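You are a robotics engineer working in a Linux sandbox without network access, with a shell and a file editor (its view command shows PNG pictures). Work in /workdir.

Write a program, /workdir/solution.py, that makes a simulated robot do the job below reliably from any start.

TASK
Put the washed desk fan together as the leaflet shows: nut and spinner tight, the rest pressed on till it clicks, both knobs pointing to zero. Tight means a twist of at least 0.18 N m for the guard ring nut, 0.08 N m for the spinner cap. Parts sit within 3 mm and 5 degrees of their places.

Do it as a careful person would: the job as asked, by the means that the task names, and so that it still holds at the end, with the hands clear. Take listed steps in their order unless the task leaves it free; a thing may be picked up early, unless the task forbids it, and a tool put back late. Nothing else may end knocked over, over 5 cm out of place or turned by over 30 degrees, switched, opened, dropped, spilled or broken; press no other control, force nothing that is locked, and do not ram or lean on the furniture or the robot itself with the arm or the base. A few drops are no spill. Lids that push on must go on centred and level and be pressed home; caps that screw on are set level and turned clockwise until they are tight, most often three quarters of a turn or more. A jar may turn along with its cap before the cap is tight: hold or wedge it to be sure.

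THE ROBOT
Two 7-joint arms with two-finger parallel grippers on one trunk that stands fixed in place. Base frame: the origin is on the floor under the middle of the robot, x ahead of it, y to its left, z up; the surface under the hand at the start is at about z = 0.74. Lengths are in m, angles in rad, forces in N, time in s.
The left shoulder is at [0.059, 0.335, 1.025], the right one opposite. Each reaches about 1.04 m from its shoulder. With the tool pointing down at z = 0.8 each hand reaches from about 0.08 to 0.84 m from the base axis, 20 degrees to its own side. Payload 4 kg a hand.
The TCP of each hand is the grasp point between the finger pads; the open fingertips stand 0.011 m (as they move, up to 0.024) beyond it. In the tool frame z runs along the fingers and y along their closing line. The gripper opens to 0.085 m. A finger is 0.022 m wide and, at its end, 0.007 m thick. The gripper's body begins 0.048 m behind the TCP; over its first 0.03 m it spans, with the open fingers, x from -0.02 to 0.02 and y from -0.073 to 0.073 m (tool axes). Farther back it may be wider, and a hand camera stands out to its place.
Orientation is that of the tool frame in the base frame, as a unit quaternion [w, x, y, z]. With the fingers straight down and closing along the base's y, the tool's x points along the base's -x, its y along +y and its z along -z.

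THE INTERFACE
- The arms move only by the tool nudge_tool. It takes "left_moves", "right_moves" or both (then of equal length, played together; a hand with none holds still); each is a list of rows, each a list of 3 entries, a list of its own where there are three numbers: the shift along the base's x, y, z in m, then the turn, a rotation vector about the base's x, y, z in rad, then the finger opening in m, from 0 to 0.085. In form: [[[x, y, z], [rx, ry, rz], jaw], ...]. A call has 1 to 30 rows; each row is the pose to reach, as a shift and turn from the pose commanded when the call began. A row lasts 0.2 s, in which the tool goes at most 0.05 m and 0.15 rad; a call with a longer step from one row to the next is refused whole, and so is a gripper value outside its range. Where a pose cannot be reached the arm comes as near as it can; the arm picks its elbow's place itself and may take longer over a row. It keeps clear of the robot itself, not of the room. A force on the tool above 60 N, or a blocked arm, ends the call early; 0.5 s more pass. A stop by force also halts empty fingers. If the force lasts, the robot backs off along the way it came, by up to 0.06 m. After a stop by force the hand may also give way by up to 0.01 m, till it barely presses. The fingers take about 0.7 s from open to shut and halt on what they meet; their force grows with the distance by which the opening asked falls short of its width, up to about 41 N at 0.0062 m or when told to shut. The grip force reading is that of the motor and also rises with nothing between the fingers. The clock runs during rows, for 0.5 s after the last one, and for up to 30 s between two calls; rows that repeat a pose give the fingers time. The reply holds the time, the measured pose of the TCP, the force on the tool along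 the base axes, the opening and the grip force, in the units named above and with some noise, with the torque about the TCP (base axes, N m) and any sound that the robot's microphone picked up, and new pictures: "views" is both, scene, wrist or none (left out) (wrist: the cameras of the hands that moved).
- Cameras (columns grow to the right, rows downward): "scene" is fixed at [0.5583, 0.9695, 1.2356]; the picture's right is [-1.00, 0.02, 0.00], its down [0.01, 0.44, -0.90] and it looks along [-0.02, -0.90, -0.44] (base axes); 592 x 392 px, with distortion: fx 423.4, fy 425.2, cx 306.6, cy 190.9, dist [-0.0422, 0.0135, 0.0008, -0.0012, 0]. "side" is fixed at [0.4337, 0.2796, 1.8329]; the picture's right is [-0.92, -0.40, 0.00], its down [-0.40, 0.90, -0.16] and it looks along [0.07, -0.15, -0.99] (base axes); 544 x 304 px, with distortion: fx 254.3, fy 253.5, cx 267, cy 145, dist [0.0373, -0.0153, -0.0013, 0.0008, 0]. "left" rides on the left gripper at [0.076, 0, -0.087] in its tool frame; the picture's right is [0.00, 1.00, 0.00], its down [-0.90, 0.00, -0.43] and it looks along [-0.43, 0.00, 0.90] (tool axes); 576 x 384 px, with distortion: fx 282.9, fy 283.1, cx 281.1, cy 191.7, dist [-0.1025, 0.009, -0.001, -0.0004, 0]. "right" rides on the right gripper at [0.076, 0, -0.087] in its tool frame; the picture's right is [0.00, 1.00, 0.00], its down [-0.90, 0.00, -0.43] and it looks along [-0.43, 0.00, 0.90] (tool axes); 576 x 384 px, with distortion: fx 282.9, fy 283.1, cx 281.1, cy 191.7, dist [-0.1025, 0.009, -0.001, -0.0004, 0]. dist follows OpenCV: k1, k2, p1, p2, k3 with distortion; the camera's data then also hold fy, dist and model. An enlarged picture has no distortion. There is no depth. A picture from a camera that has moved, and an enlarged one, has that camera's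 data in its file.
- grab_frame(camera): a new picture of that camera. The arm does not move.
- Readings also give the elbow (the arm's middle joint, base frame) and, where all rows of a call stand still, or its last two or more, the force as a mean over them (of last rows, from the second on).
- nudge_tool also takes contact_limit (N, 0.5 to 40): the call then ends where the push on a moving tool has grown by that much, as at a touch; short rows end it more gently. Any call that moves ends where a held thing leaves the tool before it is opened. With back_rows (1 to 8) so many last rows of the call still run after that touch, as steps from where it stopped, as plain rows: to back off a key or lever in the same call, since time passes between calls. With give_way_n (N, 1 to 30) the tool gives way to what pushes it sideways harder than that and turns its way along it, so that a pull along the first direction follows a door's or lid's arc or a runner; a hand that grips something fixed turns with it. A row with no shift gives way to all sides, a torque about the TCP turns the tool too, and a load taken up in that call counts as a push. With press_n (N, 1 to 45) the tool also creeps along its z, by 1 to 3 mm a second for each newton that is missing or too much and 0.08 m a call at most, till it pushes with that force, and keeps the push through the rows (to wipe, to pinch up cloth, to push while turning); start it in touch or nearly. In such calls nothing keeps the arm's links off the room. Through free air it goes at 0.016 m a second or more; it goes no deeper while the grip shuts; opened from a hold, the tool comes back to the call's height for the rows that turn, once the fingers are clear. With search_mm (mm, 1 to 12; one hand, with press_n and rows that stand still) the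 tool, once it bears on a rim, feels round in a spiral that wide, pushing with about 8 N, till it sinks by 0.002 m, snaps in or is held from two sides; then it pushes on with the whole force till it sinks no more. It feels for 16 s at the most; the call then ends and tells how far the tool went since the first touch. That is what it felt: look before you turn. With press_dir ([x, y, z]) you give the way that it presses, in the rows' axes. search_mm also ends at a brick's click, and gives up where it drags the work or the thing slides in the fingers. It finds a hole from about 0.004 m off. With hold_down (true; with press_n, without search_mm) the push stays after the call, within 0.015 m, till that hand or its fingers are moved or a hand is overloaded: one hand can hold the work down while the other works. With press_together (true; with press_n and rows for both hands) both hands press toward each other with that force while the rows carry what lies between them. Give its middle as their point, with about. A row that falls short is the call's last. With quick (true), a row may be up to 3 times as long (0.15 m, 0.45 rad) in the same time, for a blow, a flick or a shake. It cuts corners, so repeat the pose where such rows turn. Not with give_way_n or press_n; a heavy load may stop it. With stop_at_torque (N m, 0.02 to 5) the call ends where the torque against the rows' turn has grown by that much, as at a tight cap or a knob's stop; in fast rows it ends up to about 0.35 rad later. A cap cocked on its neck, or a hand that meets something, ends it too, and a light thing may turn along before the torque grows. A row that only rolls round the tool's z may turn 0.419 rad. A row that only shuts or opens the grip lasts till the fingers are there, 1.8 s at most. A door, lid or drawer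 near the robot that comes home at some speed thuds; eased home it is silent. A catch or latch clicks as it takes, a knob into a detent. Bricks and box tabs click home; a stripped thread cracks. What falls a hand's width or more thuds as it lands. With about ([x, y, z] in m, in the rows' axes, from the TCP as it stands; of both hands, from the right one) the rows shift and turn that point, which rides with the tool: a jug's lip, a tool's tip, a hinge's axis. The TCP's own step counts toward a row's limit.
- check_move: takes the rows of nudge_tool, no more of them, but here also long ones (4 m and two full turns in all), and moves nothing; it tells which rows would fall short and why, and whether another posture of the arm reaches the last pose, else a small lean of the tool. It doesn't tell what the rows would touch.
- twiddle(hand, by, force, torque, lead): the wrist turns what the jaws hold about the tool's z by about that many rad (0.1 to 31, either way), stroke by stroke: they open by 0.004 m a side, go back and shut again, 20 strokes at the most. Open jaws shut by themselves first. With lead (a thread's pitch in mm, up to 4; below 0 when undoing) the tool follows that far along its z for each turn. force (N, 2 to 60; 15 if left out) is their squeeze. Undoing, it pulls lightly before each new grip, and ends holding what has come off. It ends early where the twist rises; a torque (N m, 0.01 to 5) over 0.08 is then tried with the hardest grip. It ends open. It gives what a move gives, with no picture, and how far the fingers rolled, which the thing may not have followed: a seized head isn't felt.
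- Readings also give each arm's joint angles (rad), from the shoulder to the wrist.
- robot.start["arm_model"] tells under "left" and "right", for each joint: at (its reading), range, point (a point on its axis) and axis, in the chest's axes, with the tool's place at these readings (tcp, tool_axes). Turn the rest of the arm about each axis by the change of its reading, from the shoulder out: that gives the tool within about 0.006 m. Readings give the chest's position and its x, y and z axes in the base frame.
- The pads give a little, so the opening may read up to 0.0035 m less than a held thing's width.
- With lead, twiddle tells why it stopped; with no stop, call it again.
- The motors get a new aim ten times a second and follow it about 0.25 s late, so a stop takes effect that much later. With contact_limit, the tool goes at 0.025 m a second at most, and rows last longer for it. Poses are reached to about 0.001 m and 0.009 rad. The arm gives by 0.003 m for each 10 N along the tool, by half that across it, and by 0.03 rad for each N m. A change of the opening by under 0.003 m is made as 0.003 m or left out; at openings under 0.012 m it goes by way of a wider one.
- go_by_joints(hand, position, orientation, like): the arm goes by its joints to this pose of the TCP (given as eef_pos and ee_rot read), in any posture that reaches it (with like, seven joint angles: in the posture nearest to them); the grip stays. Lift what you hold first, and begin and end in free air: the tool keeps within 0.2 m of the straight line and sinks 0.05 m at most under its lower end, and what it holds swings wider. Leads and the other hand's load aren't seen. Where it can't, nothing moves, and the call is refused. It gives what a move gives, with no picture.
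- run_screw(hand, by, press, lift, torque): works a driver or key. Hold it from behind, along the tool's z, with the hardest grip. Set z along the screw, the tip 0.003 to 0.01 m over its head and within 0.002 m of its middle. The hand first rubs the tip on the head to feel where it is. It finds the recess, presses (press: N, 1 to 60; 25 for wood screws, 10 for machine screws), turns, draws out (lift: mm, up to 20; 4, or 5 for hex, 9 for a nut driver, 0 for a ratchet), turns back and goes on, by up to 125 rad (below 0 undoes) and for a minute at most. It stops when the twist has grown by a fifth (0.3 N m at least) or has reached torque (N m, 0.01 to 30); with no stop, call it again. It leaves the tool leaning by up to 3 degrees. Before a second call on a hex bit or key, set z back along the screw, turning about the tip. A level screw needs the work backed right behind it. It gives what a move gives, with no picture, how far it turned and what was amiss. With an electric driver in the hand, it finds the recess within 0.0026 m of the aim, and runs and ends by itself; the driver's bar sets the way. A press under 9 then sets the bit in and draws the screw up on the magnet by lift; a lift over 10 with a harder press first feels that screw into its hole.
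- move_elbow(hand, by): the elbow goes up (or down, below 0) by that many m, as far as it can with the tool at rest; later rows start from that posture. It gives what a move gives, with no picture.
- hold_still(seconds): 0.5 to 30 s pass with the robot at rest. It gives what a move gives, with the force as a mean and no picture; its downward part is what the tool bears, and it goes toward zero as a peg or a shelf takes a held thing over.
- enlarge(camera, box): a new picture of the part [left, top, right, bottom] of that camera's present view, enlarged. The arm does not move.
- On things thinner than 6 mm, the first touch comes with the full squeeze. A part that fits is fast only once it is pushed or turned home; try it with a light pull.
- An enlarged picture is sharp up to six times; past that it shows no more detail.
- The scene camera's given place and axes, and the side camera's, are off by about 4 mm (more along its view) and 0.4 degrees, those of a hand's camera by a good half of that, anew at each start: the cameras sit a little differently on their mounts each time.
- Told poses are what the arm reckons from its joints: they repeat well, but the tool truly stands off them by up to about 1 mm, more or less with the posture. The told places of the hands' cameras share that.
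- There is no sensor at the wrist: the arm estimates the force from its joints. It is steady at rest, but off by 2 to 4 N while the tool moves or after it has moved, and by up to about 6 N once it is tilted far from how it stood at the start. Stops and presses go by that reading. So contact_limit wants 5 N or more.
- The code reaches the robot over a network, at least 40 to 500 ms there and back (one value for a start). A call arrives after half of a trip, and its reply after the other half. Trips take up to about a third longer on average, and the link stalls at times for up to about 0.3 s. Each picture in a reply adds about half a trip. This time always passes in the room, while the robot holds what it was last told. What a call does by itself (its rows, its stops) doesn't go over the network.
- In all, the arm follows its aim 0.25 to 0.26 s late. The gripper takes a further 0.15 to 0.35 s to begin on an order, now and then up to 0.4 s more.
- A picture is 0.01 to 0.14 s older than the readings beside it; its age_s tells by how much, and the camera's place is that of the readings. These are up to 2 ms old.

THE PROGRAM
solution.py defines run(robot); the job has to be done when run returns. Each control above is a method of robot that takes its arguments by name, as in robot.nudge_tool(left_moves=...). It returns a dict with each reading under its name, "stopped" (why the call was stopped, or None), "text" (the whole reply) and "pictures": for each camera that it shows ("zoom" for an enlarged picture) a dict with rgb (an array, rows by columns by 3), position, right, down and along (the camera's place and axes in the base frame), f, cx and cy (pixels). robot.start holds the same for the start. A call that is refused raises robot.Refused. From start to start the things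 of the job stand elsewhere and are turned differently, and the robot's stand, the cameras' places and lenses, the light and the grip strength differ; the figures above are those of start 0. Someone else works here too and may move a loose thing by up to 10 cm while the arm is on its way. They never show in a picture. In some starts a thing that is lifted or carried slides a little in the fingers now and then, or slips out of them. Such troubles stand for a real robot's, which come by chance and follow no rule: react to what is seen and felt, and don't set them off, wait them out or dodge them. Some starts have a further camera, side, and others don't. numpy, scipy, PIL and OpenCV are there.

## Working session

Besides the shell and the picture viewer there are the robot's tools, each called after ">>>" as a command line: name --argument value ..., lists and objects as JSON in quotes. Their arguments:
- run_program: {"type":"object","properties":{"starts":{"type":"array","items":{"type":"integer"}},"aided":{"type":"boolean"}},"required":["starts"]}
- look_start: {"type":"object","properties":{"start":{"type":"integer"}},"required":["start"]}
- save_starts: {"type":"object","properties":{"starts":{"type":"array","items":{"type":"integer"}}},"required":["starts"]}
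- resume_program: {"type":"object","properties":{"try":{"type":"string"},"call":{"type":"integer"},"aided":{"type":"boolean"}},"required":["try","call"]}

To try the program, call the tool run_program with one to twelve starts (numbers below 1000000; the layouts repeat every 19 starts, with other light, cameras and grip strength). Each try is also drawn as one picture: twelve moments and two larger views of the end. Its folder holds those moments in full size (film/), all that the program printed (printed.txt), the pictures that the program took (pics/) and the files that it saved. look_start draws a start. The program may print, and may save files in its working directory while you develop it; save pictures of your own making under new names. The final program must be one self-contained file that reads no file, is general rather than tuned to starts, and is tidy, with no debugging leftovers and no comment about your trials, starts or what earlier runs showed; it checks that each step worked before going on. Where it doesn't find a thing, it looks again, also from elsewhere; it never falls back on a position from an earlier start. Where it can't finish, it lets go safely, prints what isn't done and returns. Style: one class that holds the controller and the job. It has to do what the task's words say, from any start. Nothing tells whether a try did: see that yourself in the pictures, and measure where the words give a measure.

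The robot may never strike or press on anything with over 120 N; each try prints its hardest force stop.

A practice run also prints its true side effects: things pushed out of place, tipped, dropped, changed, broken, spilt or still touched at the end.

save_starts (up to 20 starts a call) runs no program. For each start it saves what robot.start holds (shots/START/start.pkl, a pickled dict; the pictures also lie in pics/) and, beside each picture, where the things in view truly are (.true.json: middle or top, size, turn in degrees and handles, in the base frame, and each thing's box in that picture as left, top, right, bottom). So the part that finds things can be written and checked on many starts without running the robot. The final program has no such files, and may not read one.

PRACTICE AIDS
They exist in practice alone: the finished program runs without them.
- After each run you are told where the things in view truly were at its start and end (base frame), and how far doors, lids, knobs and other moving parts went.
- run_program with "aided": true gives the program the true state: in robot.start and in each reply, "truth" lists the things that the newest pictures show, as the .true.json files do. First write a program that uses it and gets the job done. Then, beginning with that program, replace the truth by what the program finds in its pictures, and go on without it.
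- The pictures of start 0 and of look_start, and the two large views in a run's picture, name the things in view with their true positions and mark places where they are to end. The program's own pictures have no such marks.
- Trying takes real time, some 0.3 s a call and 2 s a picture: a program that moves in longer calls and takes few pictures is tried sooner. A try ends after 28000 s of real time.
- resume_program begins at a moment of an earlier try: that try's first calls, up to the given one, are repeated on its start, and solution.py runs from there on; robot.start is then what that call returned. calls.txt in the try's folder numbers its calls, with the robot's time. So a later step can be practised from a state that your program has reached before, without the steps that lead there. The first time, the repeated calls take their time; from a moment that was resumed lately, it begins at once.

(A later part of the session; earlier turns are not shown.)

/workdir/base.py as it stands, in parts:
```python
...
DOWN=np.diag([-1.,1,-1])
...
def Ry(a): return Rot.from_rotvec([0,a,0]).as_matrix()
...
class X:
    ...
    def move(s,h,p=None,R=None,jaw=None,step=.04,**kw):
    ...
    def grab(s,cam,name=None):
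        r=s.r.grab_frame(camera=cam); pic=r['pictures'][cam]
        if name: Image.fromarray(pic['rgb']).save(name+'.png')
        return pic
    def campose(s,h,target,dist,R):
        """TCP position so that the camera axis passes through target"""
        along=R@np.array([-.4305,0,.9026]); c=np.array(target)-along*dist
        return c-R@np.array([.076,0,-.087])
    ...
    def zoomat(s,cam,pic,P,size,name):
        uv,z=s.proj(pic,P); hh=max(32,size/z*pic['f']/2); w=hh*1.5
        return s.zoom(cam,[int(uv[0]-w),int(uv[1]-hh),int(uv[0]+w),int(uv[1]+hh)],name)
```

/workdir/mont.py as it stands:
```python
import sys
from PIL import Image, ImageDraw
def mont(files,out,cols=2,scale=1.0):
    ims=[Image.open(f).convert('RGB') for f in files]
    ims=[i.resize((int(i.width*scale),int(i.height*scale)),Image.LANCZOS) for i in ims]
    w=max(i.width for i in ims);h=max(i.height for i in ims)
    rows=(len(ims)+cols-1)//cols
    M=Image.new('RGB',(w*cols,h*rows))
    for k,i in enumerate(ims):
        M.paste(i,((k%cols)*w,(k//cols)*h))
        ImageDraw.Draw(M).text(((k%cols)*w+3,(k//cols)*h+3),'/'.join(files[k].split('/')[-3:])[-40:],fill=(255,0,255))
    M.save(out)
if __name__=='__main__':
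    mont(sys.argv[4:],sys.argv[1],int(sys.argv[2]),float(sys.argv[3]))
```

View /tmp/all_scene.png

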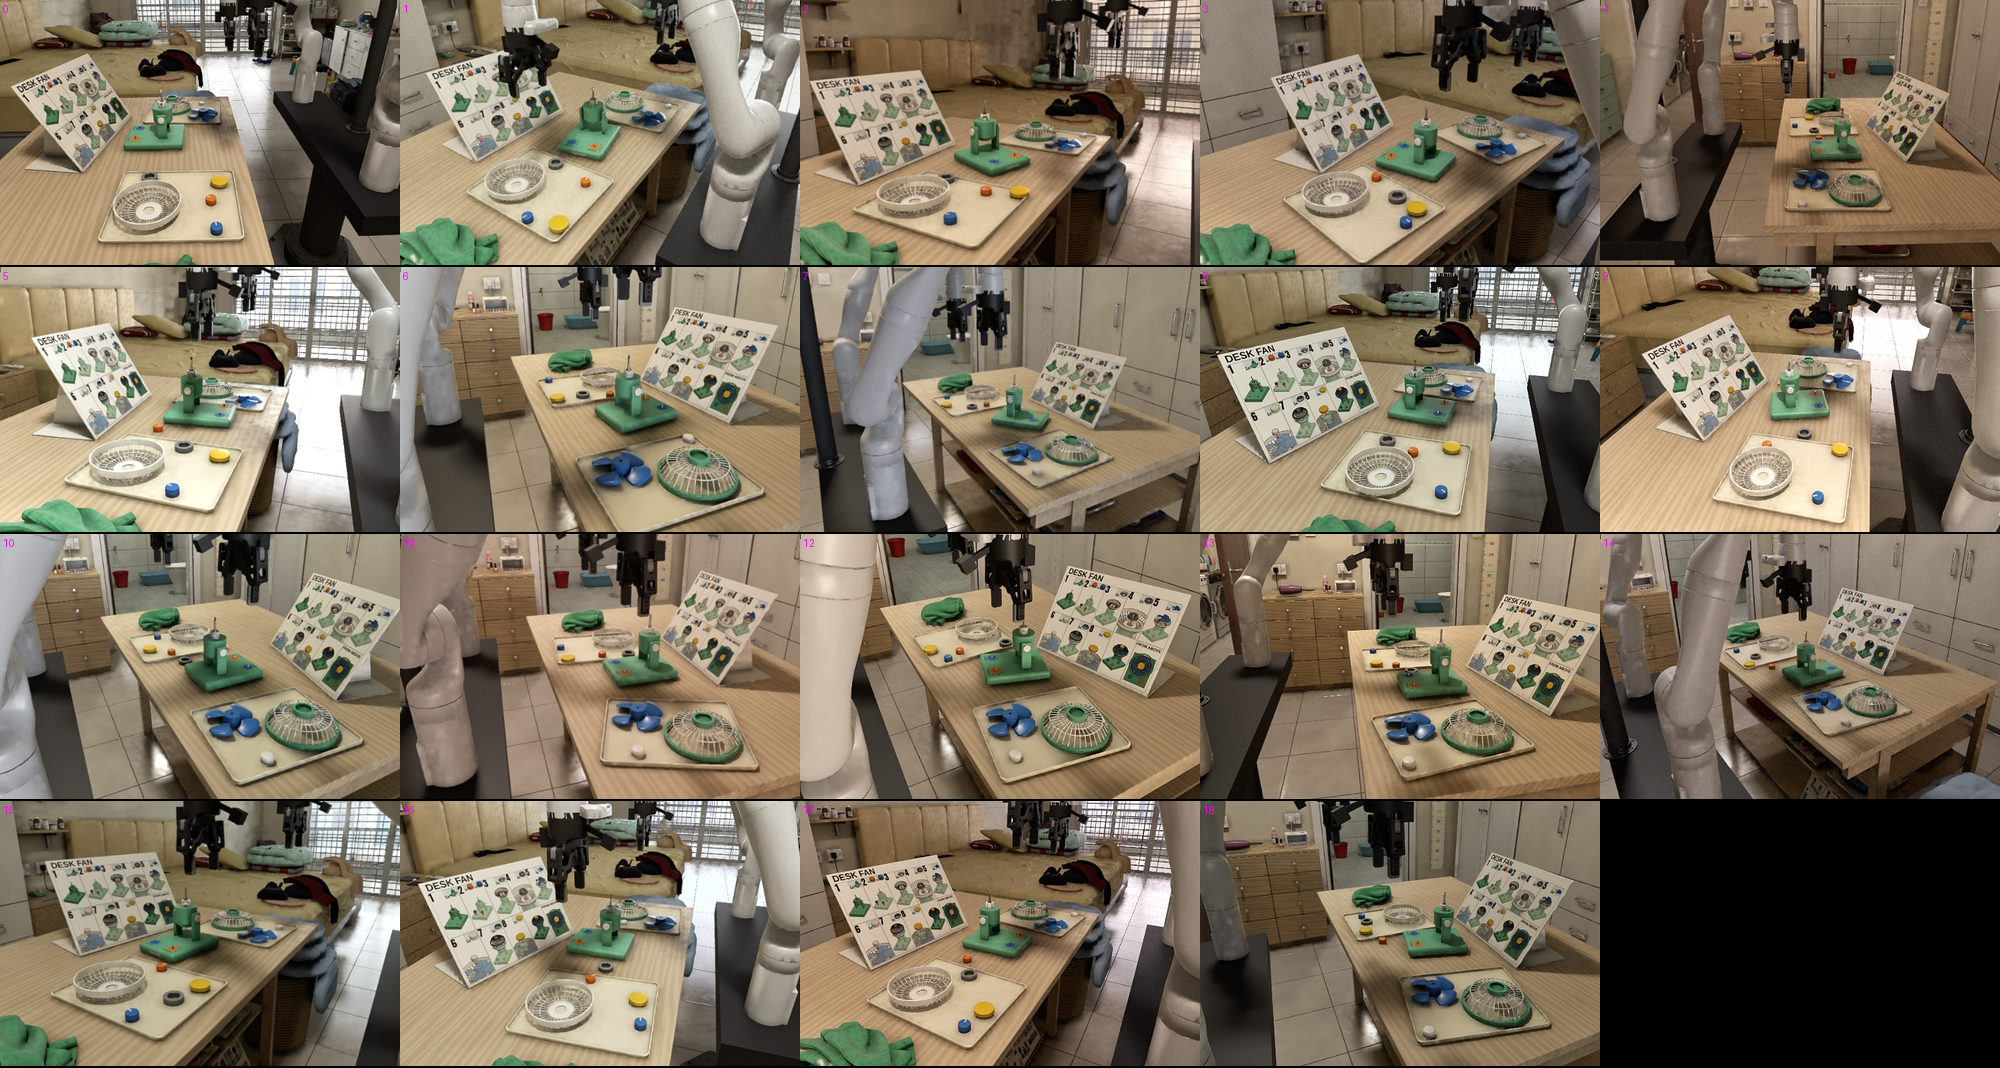

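View /tmp/all_left.png

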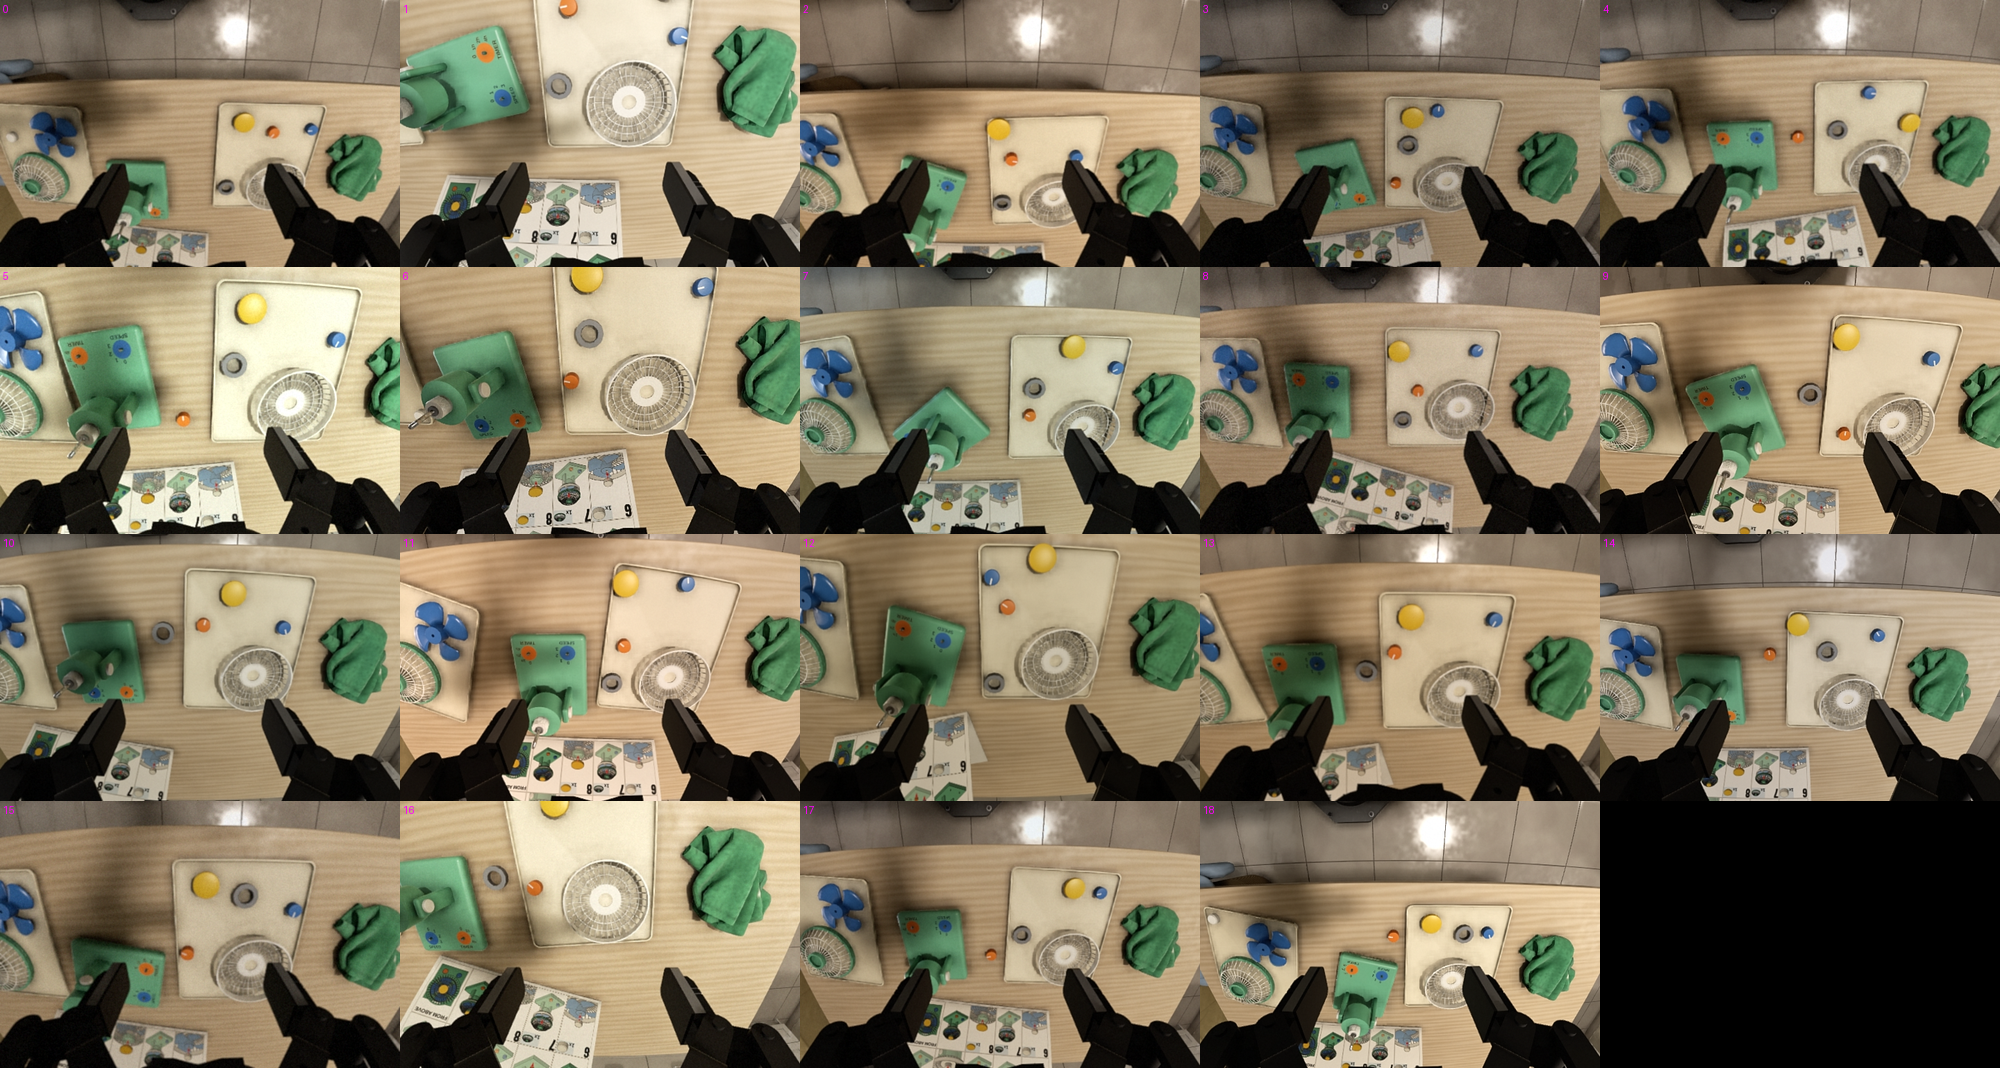

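```bash
cd /workdir; cat > truth.py <<'E'
import json,glob,numpy as np
def things(i):
    th={}
    for f in glob.glob(f'/workdir/shots/{i}/pics/*.true.json'):
        for t in json.load(open(f))['things']:
            k=t['name']
            if k=='fan drying tray': k+='L' if t['centre'][1]>0.1 else 'R'
            th[k]=t
    return th
E
python3 - <<'E'
from truth import *
for i in range(19):
    t=things(i); b=t['desk fan base']; a=np.radians(b['yaw']); c=np.array(b['centre'][:2])
    m=c+.03*np.array([-np.sin(a),np.cos(a)])
    L=t.get('fan drying trayL',{}).get('centre'); R=t['fan drying trayR']['centre']
    print(i,m.round(3),'L %.3f R %.3f'%(np.linalg.norm(m-[.06,.33]),np.linalg.norm(m-[.06,-.33])),'yaw',b['yaw'],'trays',L,R)
E
cat > exp1.py <<'E'
def run(robot):
    x=X(robot)
    M=np.array([.634,.082,0])
    R=Ry(-1.0)@DOWN
    x.move('right',[.4,-.35,1.1])
    x.move('left',[.40,.082,1.08])
    x.move('left',x.campose('left',M+[0,0,.89],.21,R),R)
    pic=x.grab('left','s0')
    x.zoomat('left',pic,M+[0,0,.90],.075,'s1')
    x.zoomat('left',pic,M+[0,0,.85],.12,'s2')
    x.move('left',x.campose('left',[.535,.082,.77],.2,R),R)
    pic=x.grab('left','s3')
    x.zoomat('left',pic,[.535,.082,.77],.10,'s4')
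    x.zoomat('left',pic,[.535,.122,.77],.04,'s5')
    x.move('left',[.40,.2,1.0])
    R=Ry(-.95)@DOWN
    for n,P,sz in [('nut',[.529,.31,.751],.05),('hub',[.509,.484,.753],.05),('speed',[.438,.372,.752],.04)]:
        x.move('left',x.campose('left',P,.22,R),R)
        pic=x.grab('left'); x.zoomat('left',pic,P,sz,n)
        if n=='hub': x.zoomat('left',pic,[.633,.421,.762],.12,'rear')
    x.move('left',[.40,.3,1.05],DOWN)
    for n,P,sz in [('rotor',[.503,-.154,.758],.1),('spin',[.473,-.313,.752],.04)]:
        x.move('right',x.campose('right',P,.24,R)+[0,0,.1],R)
        x.move('right',x.campose('right',P,.24,R),R)
        pic=x.grab('right'); x.zoomat('right',pic,P,sz,n)
        if n=='spin':
            x.zoomat('right',pic,[.642,-.237,.771],.12,'front')
            x.zoomat('right',pic,[.642,-.237,.79],.05,'frontc')
    x.move('right',[.4,-.35,1.1],DOWN)
    for j in (.085,.05,.03,.0):
        x.move('right',jaw=j); print(x.last['text']); x.grab('right','jaw%d'%(j*1000))
E
cat base.py exp1.py > solution.py
```

```text
0 [0.685 0.057] L 0.682 R 0.735 yaw 89.0 trays [0.622, 0.393, 0.745] [0.621, -0.201, 0.745]
1 [0.549 0.132] L 0.528 R 0.673 yaw -168.0 trays [0.522, 0.43, 0.745] [0.526, -0.131, 0.745]
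2 [0.753 0.131] L 0.721 R 0.832 yaw -111.0 trays [0.673, 0.431, 0.745] [0.663, -0.167, 0.745]
3 [0.644 0.003] L 0.669 R 0.672 yaw 103.0 trays [0.623, 0.261, 0.745] [0.616, -0.301, 0.745]
4 [0.634 0.083] L 0.625 R 0.707 yaw -89.0 trays [0.572, 0.386, 0.745] [0.582, -0.204, 0.745]
5 [ 0.618 -0.04 ] L 0.669 R 0.629 yaw -84.0 trays [0.572, 0.28, 0.745] [0.577, -0.277, 0.745]
6 [0.556 0.146] L 0.530 R 0.688 yaw 100.0 trays [0.527, 0.419, 0.745] [0.515, -0.143, 0.745]
7 [0.627 0.019] L 0.647 R 0.666 yaw 39.0 trays [0.575, 0.294, 0.745] [0.576, -0.297, 0.745]
8 [0.571 0.029] L 0.593 R 0.624 yaw -94.0 trays [0.522, 0.33, 0.745] [0.532, -0.232, 0.745]
9 [ 0.544 -0.069] L 0.627 R 0.550 yaw -73.0 trays [0.473, 0.236, 0.745] [0.475, -0.345, 0.745]
10 [0.571 0.03 ] L 0.592 R 0.625 yaw 91.0 trays [0.568, 0.338, 0.745] [0.571, -0.259, 0.745]
11 [ 0.616 -0.024] L 0.659 R 0.635 yaw -90.0 trays [0.526, 0.221, 0.745] [0.537, -0.34, 0.745]
12 [0.61  0.061] L 0.612 R 0.674 yaw -108.0 trays [0.522, 0.33, 0.745] [0.515, -0.212, 0.745]
13 [ 0.688 -0.016] L 0.717 R 0.702 yaw -90.0 trays [0.622, 0.28, 0.745] [0.624, -0.298, 0.745]
14 [0.627 0.073] L 0.623 R 0.695 yaw 87.0 trays [0.624, 0.39, 0.745] [0.622, -0.187, 0.745]
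15 [0.706 0.066] L 0.697 R 0.758 yaw 170.0 trays [0.626, 0.36, 0.745] [0.629, -0.175, 0.745]
16 [0.512 0.129] L 0.494 R 0.645 yaw 91.0 trays [0.472, 0.434, 0.745] [0.462, -0.153, 0.745]
17 [ 0.637 -0.021] L 0.675 R 0.655 yaw -88.0 trays [0.572, 0.296, 0.745] [0.574, -0.314, 0.745]
18 [0.73  0.124] L 0.701 R 0.809 yaw -105.0 trays None [0.638, -0.181, 0.745]
```

>>> run_program --starts '[4]'

```text
start 4: the program crashed; ended at 16 s after 17 calls; force stops 0; side effects: none; picture: runs/004_start4/film.png
truly, at the start (base frame, m): desk fan base middle [0.604, 0.082, 0.835], turned -89.0 degrees; rear fan guard middle [0.633, 0.421, 0.762], turned -178.0 degrees; fan rotor middle [0.503, -0.154, 0.758], turned -162.0 degrees; speed knob middle [0.438, 0.372, 0.752], turned -2.0 degrees; timer knob middle [0.548, 0.215, 0.748], turned 87.0 degrees; guard ring nut middle [0.529, 0.31, 0.751], turned -88.0 degrees; spinner cap middle [0.473, -0.313, 0.752], turned -108.0 degrees; front fan guard middle [0.642, -0.237, 0.771], turned -92.0 degrees; hub cover middle [0.509, 0.484, 0.753], turned 105.0 degrees; fan drying tray middle [0.582, -0.204, 0.745], turned -92.0 degrees; fan drying tray middle [0.572, 0.386, 0.745], turned -88.0 degrees
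truly, at the end (base frame, m): desk fan base middle [0.604, 0.082, 0.835], turned -89.0 degrees; rear fan guard middle [0.633, 0.421, 0.762], turned -178.0 degrees; fan rotor middle [0.503, -0.154, 0.758], turned -162.0 degrees; speed knob middle [0.438, 0.372, 0.752], turned -2.0 degrees; timer knob middle [0.548, 0.215, 0.748], turned 87.0 degrees; guard ring nut middle [0.529, 0.31, 0.751], turned -88.0 degrees; spinner cap middle [0.473, -0.313, 0.752], turned -108.0 degrees; front fan guard middle [0.642, -0.237, 0.771], turned -92.0 degrees; hub cover middle [0.509, 0.484, 0.753], turned 105.0 degrees; fan drying tray middle [0.572, 0.386, 0.745], turned -88.0 degrees; fan drying tray middle [0.582, -0.204, 0.745], turned -92.0 degrees
s1 {'position': array([0.4251, 0.0822, 0.9172]), 'right': array([-0.0014,  1.    ,  0.0021]), 'down': array([ 0.1266, -0.0019,  0.9919]), 'along': array([ 0.9919,  0.0016, -0.1266]), 'f': 1057.4, 'cx': 292.0, 'cy': 143.0, 'age_s': 0.053} (384, 576, 3)
s2 {'position': array([0.4251, 0.0822, 0.9173]), 'right': array([-0.0015,  1.    ,  0.002 ]), 'down': array([ 0.1267, -0.0018,  0.9919]), 'along': array([ 0.9919,  0.0017, -0.1267]), 'f': 662.2, 'cx': 290.5, 'cy': 320.9, 'age_s': 0.049} (384, 576, 3)
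s4 {'position': array([0.3364, 0.0824, 0.796 ]), 'right': array([-0.0014,  1.    ,  0.0026]), 'down': array([ 0.126 , -0.0024,  0.992 ]), 'along': array([ 0.992 ,  0.0016, -0.126 ]), 'f': 754.2, 'cx': 289.4, 'cy': 194.9, 'age_s': 0.036} (384, 576, 3)
s5 {'position': array([0.3362, 0.0821, 0.796 ]), 'right': array([-0.0015,  1.    ,  0.0024]), 'down': array([ 0.126 , -0.0022,  0.992 ]), 'along': array([ 0.992 ,  0.0018, -0.126 ]), 'f': 1668.6, 'cx': -46.7, 'cy': 201.7, 'age_s': 0.029} (384, 576, 3)
nut {'position': array([0.3202, 0.1262, 0.8531]), 'right': array([-7.e-03,  1.e+00,  4.e-04]), 'down': array([1.297e-01, 6.000e-04, 9.915e-01]), 'along': array([ 0.9915,  0.007 , -0.1297]), 'f': 1298.7, 'cx': -800.0, 'cy': 641.9, 'age_s': 0.051} (384, 576, 3)
Traceback (most recent call last):
  File "solution.py", line 68, in run
    pic=x.grab('left'); x.zoomat('left',pic,P,sz,n)
                        ~~~~~~~~^^^^^^^^^^^^^^^^^^^
  File "solution.py", line 49, in zoomat
    return s.zoom(cam,[int(uv[0]-w),int(uv[1]-hh),int(uv[0]+w),int(uv[1]+hh)],name)
           ~~~~~~^^^^^^^^^^^^^^^^^^^^^^^^^^^^^^^^^^^^^^^^^^^^^^^^^^^^^^^^^^^^^^^^^^
  File "solution.py", line 29, in zoom
    r=s.r.enlarge(camera=cam,box=box); pic=r['pictures']['zoom']
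Refused: 607 is not a number from 0 to 576
```

```bash
cd /workdir/runs/004_start4; python3 ../../mont.py /tmp/m.png 3 1 s0.png s1.png s2.png s3.png s4.png s5.png; cat calls.txt | tail -8
```

```text
9 9.2 s enlarge
10 9.5 s enlarge
11 12.2 s nudge_tool
12 14.8 s nudge_tool
13 14.8 s grab_frame
14 15.0 s enlarge
15 16.0 s nudge_tool
16 16.1 s grab_frame
```

View /tmp/m.png

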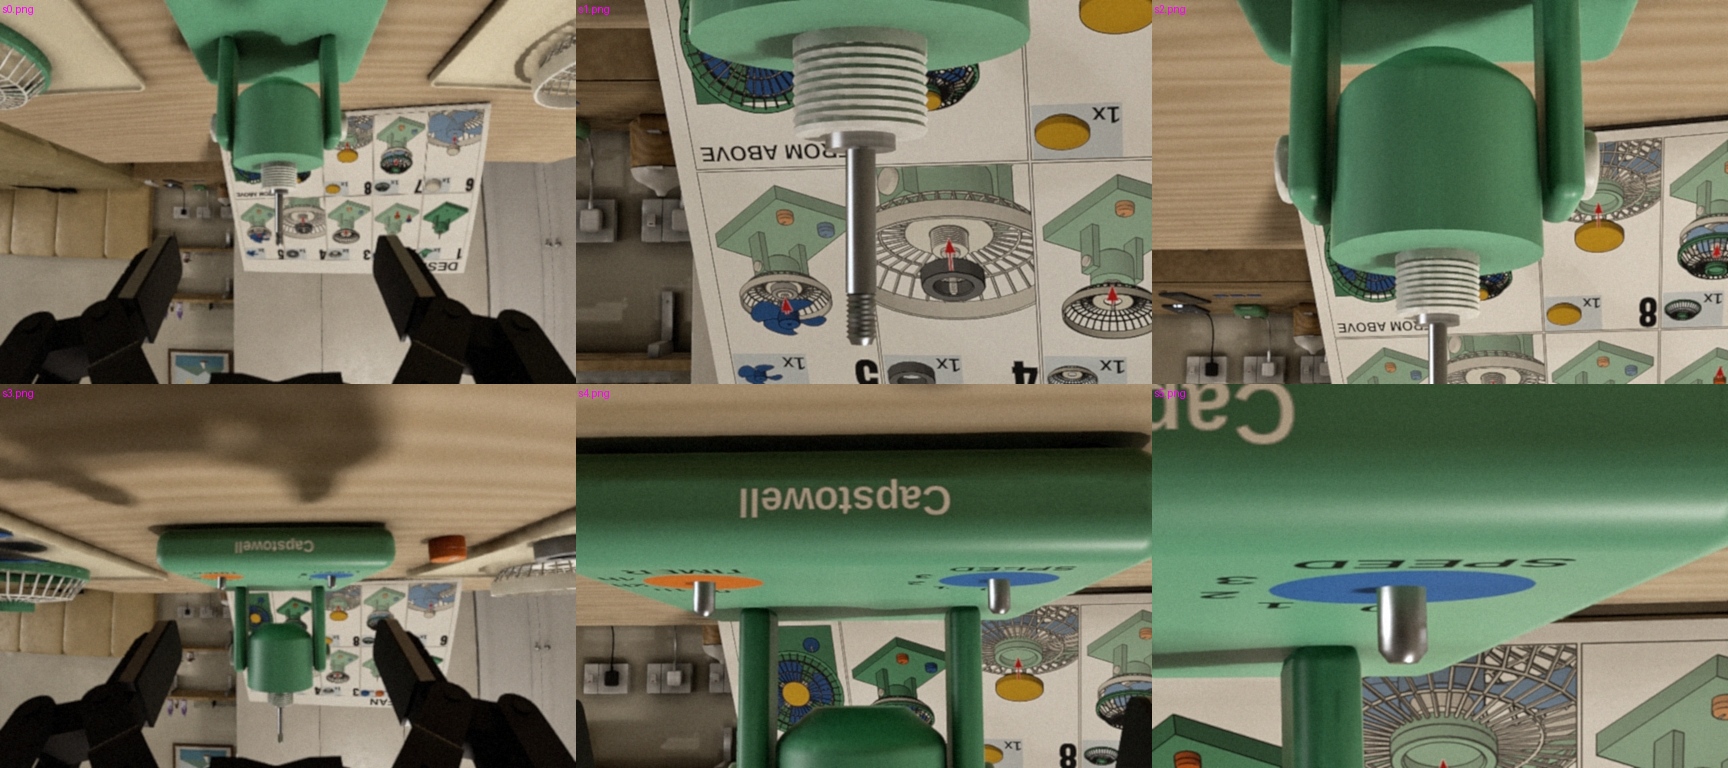

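```bash
cd /workdir; cat > base.py <<'E'
import numpy as np, time
from scipy.spatial.transform import Rotation as Rot
from PIL import Image
np.set_printoptions(precision=4,suppress=True,linewidth=200)
def q2R(q): return Rot.from_quat([q[1],q[2],q[3],q[0]]).as_matrix()
def R2q(R):
    q=Rot.from_matrix(R).as_quat(); return [float(q[3]),float(q[0]),float(q[1]),float(q[2])]
DOWN=np.diag([-1.,1,-1])
def Rz(a): return Rot.from_rotvec([0,0,a]).as_matrix()
def Ry(a): return Rot.from_rotvec([0,a,0]).as_matrix()
def Rx(a): return Rot.from_rotvec([a,0,0]).as_matrix()
def ori(yaw,tilt=0): return Rz(yaw)@Ry(-tilt)@DOWN
class X:
    def __init__(s,robot):
        s.r=robot; s.last=robot.start; s.T={}; s.note(robot.start)
        s.jaw={h:min(.085,robot.start[h+'_finger_gap']) for h in('left','right')}
        s.yaw={}
        for h in ('left','right'):
            R=s.R(h); a=np.arctan2(-R[1,0],-R[0,0]); s.yaw[h]=a
            q7=robot.start[h+'_joint angles'][6]; want=(np.pi-q7-.3) if h=='left' else (q7-np.pi+.3)
            s.yaw[h]=a+2*np.pi*np.round((want-a)/2/np.pi)
    def note(s,r):
        if 'left_eef_pos' in r: s.last=r
        tr=r.get('truth')
        if tr:
            for t in (tr['things'] if isinstance(tr,dict) else tr): s.T[t['name']]=t
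        return r
    def p(s,h): return np.array(s.last[h+'_eef_pos'])
    def R(s,h): return q2R(s.last[h+'_ee_rot'])
    def brief(s,h,tag=''):
        r=s.last
        ex=[l for l in r['text'].split('\n') if not l.startswith(('left_','right_','chest','time_s','left joints','right joints','truth'))]
        print(tag,'t',r['time_s'],'p',s.p(h),'F',r[h+'_force'],'T',r[h+'_wrist_torque'],'gap',r[h+'_finger_gap'],'g',r[h+'_grasp_force'],'q7',r[h+'_joint angles'][6],'stop',r['stopped'],[e[:300] for e in ex])
    def move(s,h,p=None,yaw=None,tilt=0,jaw=None,step=.045,**kw):
        p0=s.p(h); R0=s.R(h); p=p0 if p is None else np.array(p,float)
        y0=s.yaw[h]; yaw=y0 if yaw is None else yaw
        if jaw is not None: s.jaw[h]=jaw
        rv=Rot.from_matrix(Rz(-yaw)@ori(yaw,tilt)@(Rz(-y0)@R0).T).as_rotvec()
        d=p-p0
        n=int(max(1,np.ceil(np.linalg.norm(d)/step),np.ceil((np.linalg.norm(rv)+abs(yaw-y0))/.14)))
        P=[p0+d*k/n for k in range(n+1)]
        Rs=[Rz(y0+(yaw-y0)*k/n)@Rot.from_rotvec(rv*k/n).as_matrix()@Rz(-y0)@R0 for k in range(n+1)]
        for a in range(0,n,20):
            rows=[[list(P[k]-P[a]),list(Rot.from_matrix(Rs[k]@Rs[a].T).as_rotvec()),s.jaw[h]] for k in range(a+1,min(n,a+20)+1)]
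            s.note(s.r.nudge_tool(**{h+'_moves':rows},**kw))
            if s.last['stopped']: s.brief(h,'STOP'); break
        s.yaw[h]=yaw
        e=np.linalg.norm(s.p(h)-p)
        if e>.003 and not s.last['stopped']: s.brief(h,'SHORT %.4f'%e)
        return s.last
    def rows(s,h,rows,**kw):
        s.jaw[h]=rows[-1][2]
        return s.note(s.r.nudge_tool(**{h+'_moves':rows},**kw))
    def grip(s,h,jaw): return s.rows(h,[[[0,0,0],[0,0,0],jaw]])
    def still(s,h,n,**kw): return s.rows(h,[[[0,0,0],[0,0,0],s.jaw[h]]]*n,**kw)
    def zoom(s,cam,box,name=None):
        r=s.note(s.r.enlarge(camera=cam,box=box)); pic=r['pictures']['zoom']
        if name: Image.fromarray(pic['rgb']).save(name+'.png'); print(name,{k:v for k,v in pic.items() if k!='rgb'})
        return pic
    def grab(s,cam,name=None):
        r=s.note(s.r.grab_frame(camera=cam)); pic=r['pictures'][cam]
        if name: Image.fromarray(pic['rgb']).save(name+'.png')
        return pic
    def campose(s,target,dist,R):
        along=R@np.array([-.4305,0,.9026]); c=np.array(target)-along*dist
        return c-R@np.array([.076,0,-.087])
    def cam(s,h):
        if h in('scene','side'): return s.r0['pictures'][h]
        R=s.R(h); return dict(position=s.p(h)+R@[.076,0,-.087],right=R@[0,1,0],down=R@[-.9026,0,-.4305],along=R@[-.4305,0,.9026],f=282.9,cx=281.1,cy=191.7,dist=[-.1025,.009,-.001,-.0004,0])
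    def proj(s,pic,P):
        d=np.array(P)-pic['position']; z=d@pic['along']; u=d@pic['right']/z; v=d@pic['down']/z
        if 'dist' in pic:
            k1,k2,p1,p2,k3=pic['dist']; r2=u*u+v*v; k=1+k1*r2+k2*r2*r2
            u,v=u*k+2*p1*u*v+p2*(r2+2*u*u),v*k+p1*(r2+2*v*v)+2*p2*u*v
        return np.array([pic['cx']+pic['f']*u,pic['cy']+pic.get('fy',pic['f'])*v]),z
    def zoomat(s,cam,P,size,name=None,pic=None):
        pic=pic or s.cam(cam)
        uv,z=s.proj(pic,P); hh=min(190,max(32,size/z*pic['f']/2)); w=hh*1.5
        u=np.clip(uv[0],w+1,575-w); v=np.clip(uv[1],hh+1,383-hh)
        return s.zoom(cam,[int(u-w),int(v-hh),int(u+w),int(v+hh)],name)
def tipout(gap): return np.interp(gap,[0,.03,.05,.07,.085],[.024,.0225,.020,.0157,.011])
E
cat > exp1.py <<'E'
def run(robot):
    x=X(robot)
    print(robot.start['truth'] if 'truth' in robot.start else None)
    b=x.T['desk fan base']; a=np.radians(b['yaw']); c=np.array(b['centre'][:2])
    m=c+.03*np.array([-np.sin(a),np.cos(a)])
    x.move('right',[.4,-.3,1.1])
    for j in (.085,.05,.03,.0):
        x.grip('right',j); x.brief('right'); x.grab('right','jaw%d'%(j*1000))
    yaw=np.arctan2(m[1]-.33,m[0]-.06); tilt=.3
    R=ori(yaw,tilt); G=np.array([*m,.882])-R[:,2]*.015
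    x.move('left',G-R[:,2]*.09,yaw,tilt,jaw=.06); x.brief('left'); x.grab('left','g0')
    x.move('left',G,yaw,tilt,contact_limit=8); x.brief('left')
    x.grip('left',0); x.brief('left','gripped'); x.grab('left','g1')
    x.still('left',4); x.brief('left')
    for k in range(4):
        x.rows('left',[[[0,0,.003],[0,0,0],0]]*3); x.brief('left','lift')
    x.zoomat('scene',[*m,.83],.25,'lifted',pic=robot.start['pictures']['scene'])
    x.move('left',x.p('left')+[-.165,-.05,0],yaw,tilt,step=.012); x.brief('left')
    x.move('left',x.p('left')+[0,0,-.03],yaw,tilt,step=.003,contact_limit=10); x.brief('left')
    x.grip('left',.06)
    x.move('left',x.p('left')+[0,0,.1],yaw,tilt,views='both'); x.brief('left')
    print(x.last['text'])
E
cat base.py exp1.py > solution.py
```

```text
(no output)
```

>>> run_program --starts '[2]' --aided true

```text
start 2: the program ran to its end; ended at 36 s after 24 calls; force stops 0; side effects: none; picture: runs/005_start2/film.png
truly, at the start (base frame, m): desk fan base middle [0.725, 0.142, 0.835], turned -111.0 degrees; rear fan guard middle [0.735, 0.466, 0.762], turned -178.0 degrees; fan rotor middle [0.583, -0.118, 0.758], turned -160.0 degrees; speed knob middle [0.608, 0.498, 0.752], turned -80.0 degrees; timer knob middle [0.614, 0.35, 0.752], turned -11.0 degrees; guard ring nut middle [0.75, 0.332, 0.751], turned -60.0 degrees; spinner cap middle [0.552, -0.27, 0.752], turned 116.0 degrees; front fan guard middle [0.724, -0.198, 0.771], turned -90.0 degrees; hub cover middle [0.539, 0.321, 0.753], turned 97.0 degrees; fan drying tray middle [0.673, 0.431, 0.745], turned -88.0 degrees; fan drying tray middle [0.663, -0.167, 0.745], turned -90.0 degrees
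truly, at the end (base frame, m): desk fan base middle [0.561, 0.093, 0.835], turned -111.0 degrees; rear fan guard middle [0.735, 0.466, 0.762], turned -178.0 degrees; fan rotor middle [0.583, -0.118, 0.758], turned -160.0 degrees; speed knob middle [0.608, 0.498, 0.752], turned -80.0 degrees; timer knob middle [0.614, 0.35, 0.752], turned -11.0 degrees; guard ring nut middle [0.75, 0.332, 0.751], turned -60.0 degrees; spinner cap middle [0.552, -0.27, 0.752], turned 116.0 degrees; front fan guard middle [0.724, -0.198, 0.771], turned -90.0 degrees; hub cover middle [0.539, 0.321, 0.753], turned 97.0 degrees; fan drying tray middle [0.663, -0.167, 0.745], turned -90.0 degrees; fan drying tray middle [0.673, 0.431, 0.745], turned -88.0 degrees
62 stop None []
lift t 23.3 p [0.749  0.1324 0.9007] F [0.9, 0.5, -8.0] T [-0.18, -0.15, -0.11] gap 0.0266 g 45.0 q7 2.62 stop None []
lift t 24.6 p [0.7484 0.1323 0.9059] F [-1.1, -2.3, -9.0] T [0.1, -0.44, -0.04] gap 0.0266 g 44.4 q7 2.621 stop None []
lift t 26.0 p [0.7484 0.1326 0.9083] F [-0.2, 0.5, -8.7] T [-0.12, -0.25, -0.1] gap 0.0266 g 45.0 q7 2.625 stop None []
lifted {'position': array([0.2078, 0.9871, 1.0946]), 'right': array([-0.8797, -0.4756,  0.    ]), 'down': array([-0.1129,  0.2088, -0.9714]), 'along': array([ 0.462 , -0.8545, -0.2373]), 'f': 1645.1, 'cx': 412.0, 'cy': 171.1, 'age_s': 0.035}
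 t 30.3 p [0.5837 0.083  0.9087] F [0.5, -2.7, -8.9] T [0.26, -0.14, 0.05] gap 0.0266 g 45.1 q7 2.15 stop None []
STOP t 32.6 p [0.5839 0.0827 0.8964] F [-0.2, 1.0, -5.7] T [-0.02, 0.1, -0.23] gap 0.0266 g 44.8 q7 2.142 stop stopped in row 7 (left hand): the force on the tool changed by as much as was asked; the commanded pose now lies on the row's line, as far along as the tool got ["stopped in row 7 (left hand): the force on the tool changed by as much as was asked; the commanded pose now lies on the row's line, as far along as the tool got"]
 t 32.6 p [0.5839 0.0827 0.8964] F [-0.2, 1.0, -5.7] T [-0.02, 0.1, -0.23] gap 0.0266 g 44.8 q7 2.142 stop stopped in row 7 (left hand): the force on the tool changed by as much as was asked; the commanded pose now lies on the row's line, as far along as the tool got ["stopped in row 7 (left hand): the force on the tool changed by as much as was asked; the commanded pose now lies on the row's line, as far along as the tool got"]
 t 35.6 p [0.5836 0.0825 0.9966] F [0.0, 0.8, -2.5] T [-0.06, -0.23, -0.03] gap 0.0603 g 0.1 q7 2.271 stop None []
time_s: 35.6
left_eef_pos: [0.5836, 0.0825, 0.9966]
left_ee_rot: [0.149, 0.137, 0.979, -0.022]
left_force: [0.0, 0.8, -2.5]
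left_wrist_torque: [-0.06, -0.23, -0.03]
left_finger_gap: 0.0603
left_grasp_force: 0.1
left_joint angles: [-0.168, 0.822, -1.3, 1.415, 1.018, 1.279, 2.271]
left_elbow: [0.3581, 0.3899, 1.3159]
right_eef_pos: [0.3995, -0.2998, 1.0995]
right_ee_rot: [0.0, 0.0, 1.0, 0.0]
right_force: [1.0, 2.1, -1.8]
right_wrist_torque: [-0.24, 0.01, -0.05]
right_finger_gap: 0.0
right_grasp_force: 33.6
right_joint angles: [-0.325, 0.089, -0.45, 1.604, 0.038, 1.459, 3.012]
right_elbow: [0.0908, -0.347, 1.444]
left joints allow a turn about the tool's z of: [0.873, -6.283]
chest position: [0.0, 0.0001, 1.0249]
chest axes: [[1.0, 0.0, 0.0], [0.0, 1.0, 0.0], [0.0, 0.0, 1.0]]
```

```bash
cd /workdir/runs/005_start2; cut -c1-400 printed.txt | head -22; python3 ../../mont.py /tmp/m.png 4 .8 jaw85.png jaw50.png jaw30.png jaw0.png g0.png g1.png lifted.png film/11*
```

```text
[{'name': 'desk fan base', 'centre': [0.725, 0.142, 0.835], 'size': [0.155, 0.2, 0.19], 'yaw': -111.0, 'tilt': 0, 'foot_top_z': [0.74, 0.93]}, {'name': 'rear fan guard', 'centre': [0.735, 0.466, 0.762], 'size': [0.16, 0.16, 0.036], 'yaw': -178.0, 'tilt': 0, 'foot_top_z': [0.744, 0.78]}, {'name': 'fan rotor', 'centre': [0.583, -0.118, 0.758], 'size': [0.13, 0.13, 0.028], 'yaw': -160.0, 'tilt': 0, '
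 t 2.6 p [ 0.3995 -0.2998  1.0995] F [-0.5, 3.9, -0.7] T [-0.55, -0.21, -0.18] gap 0.0851 g 0.1 q7 3.012 stop None []
 t 4.6 p [ 0.3995 -0.2998  1.0995] F [-0.6, 4.0, -0.5] T [-0.56, -0.23, -0.19] gap 0.0503 g 0.2 q7 3.012 stop None []
 t 6.8 p [ 0.3995 -0.2998  1.0995] F [-0.6, 3.8, -0.7] T [-0.53, -0.23, -0.19] gap 0.0303 g 0.0 q7 3.012 stop None []
 t 8.6 p [ 0.3995 -0.2998  1.0995] F [-0.5, 3.9, -0.6] T [-0.56, -0.21, -0.19] gap 0.0 g 33.5 q7 3.012 stop None []
 t 11.5 p [0.7233 0.1399 0.9817] F [0.7, -2.1, -2.4] T [0.24, 0.01, -0.06] gap 0.0603 g 0.1 q7 2.662 stop None []
 t 16.3 p [0.7483 0.1324 0.8966] F [0.9, -0.2, -0.9] T [-0.04, 0.0, -0.09] gap 0.0603 g 0.2 q7 2.625 stop None []
gripped t 18.4 p [0.7482 0.1323 0.8965] F [-0.5, -1.0, -0.9] T [0.31, -0.18, 0.18] gap 0.0266 g 44.4 q7 2.62 stop None []
 t 20.5 p [0.7484 0.1321 0.8965] F [0.4, -1.2, -1.6] T [-0.45, 0.02, -0.27] gap 0.0266 g 45.1 q7 2.618 stop None []
lift t 21.9 p [0.7485 0.1327 0.8966] F [-0.2, -1.4, -7.3] T [-0.03, -0.15, -0.05] gap 0.0266 g 44.6 q7 2.62 stop None []
lift t 23.3 p [0.749  0.1324 0.9007] F [0.9, 0.5, -8.0] T [-0.18, -0.15, -0.11] gap 0.0266 g 45.0 q7 2.62 stop None []
lift t 24.6 p [0.7484 0.1323 0.9059] F [-1.1, -2.3, -9.0] T [0.1, -0.44, -0.04] gap 0.0266 g 44.4 q7 2.621 stop None []
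lift t 26.0 p [0.7484 0.1326 0.9083] F [-0.2, 0.5, -8.7] T [-0.12, -0.25, -0.1] gap 0.0266 g 45.0 q7 2.625 stop None []
lifted {'position': array([0.2078, 0.9871, 1.0946]), 'right': array([-0.8797, -0.4756,  0.    ]), 'down': array([-0.1129,  0.2088, -0.9714]), 'along': array([ 0.462 , -0.8545, -0.2373]), 'f': 1645.1, 'cx': 412.0, 'cy': 171.1, 'age_s': 0.035}
 t 30.3 p [0.5837 0.083  0.9087] F [0.5, -2.7, -8.9] T [0.26, -0.14, 0.05] gap 0.0266 g 45.1 q7 2.15 stop None []
STOP t 32.6 p [0.5839 0.0827 0.8964] F [-0.2, 1.0, -5.7] T [-0.02, 0.1, -0.23] gap 0.0266 g 44.8 q7 2.142 stop stopped in row 7 (left hand): the force on the tool changed by as much as was asked; the commanded pose now lies on the row's line, as far along as the tool got ["stopped in row 7 (left hand): the force on the tool changed by as much as was asked; the commanded pose now lies on the row's 
 t 32.6 p [0.5839 0.0827 0.8964] F [-0.2, 1.0, -5.7] T [-0.02, 0.1, -0.23] gap 0.0266 g 44.8 q7 2.142 stop stopped in row 7 (left hand): the force on the tool changed by as much as was asked; the commanded pose now lies on the row's line, as far along as the tool got ["stopped in row 7 (left hand): the force on the tool changed by as much as was asked; the commanded pose now lies on the row's line
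 t 35.6 p [0.5836 0.0825 0.9966] F [0.0, 0.8, -2.5] T [-0.06, -0.23, -0.03] gap 0.0603 g 0.1 q7 2.271 stop None []
time_s: 35.6
left_eef_pos: [0.5836, 0.0825, 0.9966]
left_ee_rot: [0.149, 0.137, 0.979, -0.022]
left_force: [0.0, 0.8, -2.5]
```

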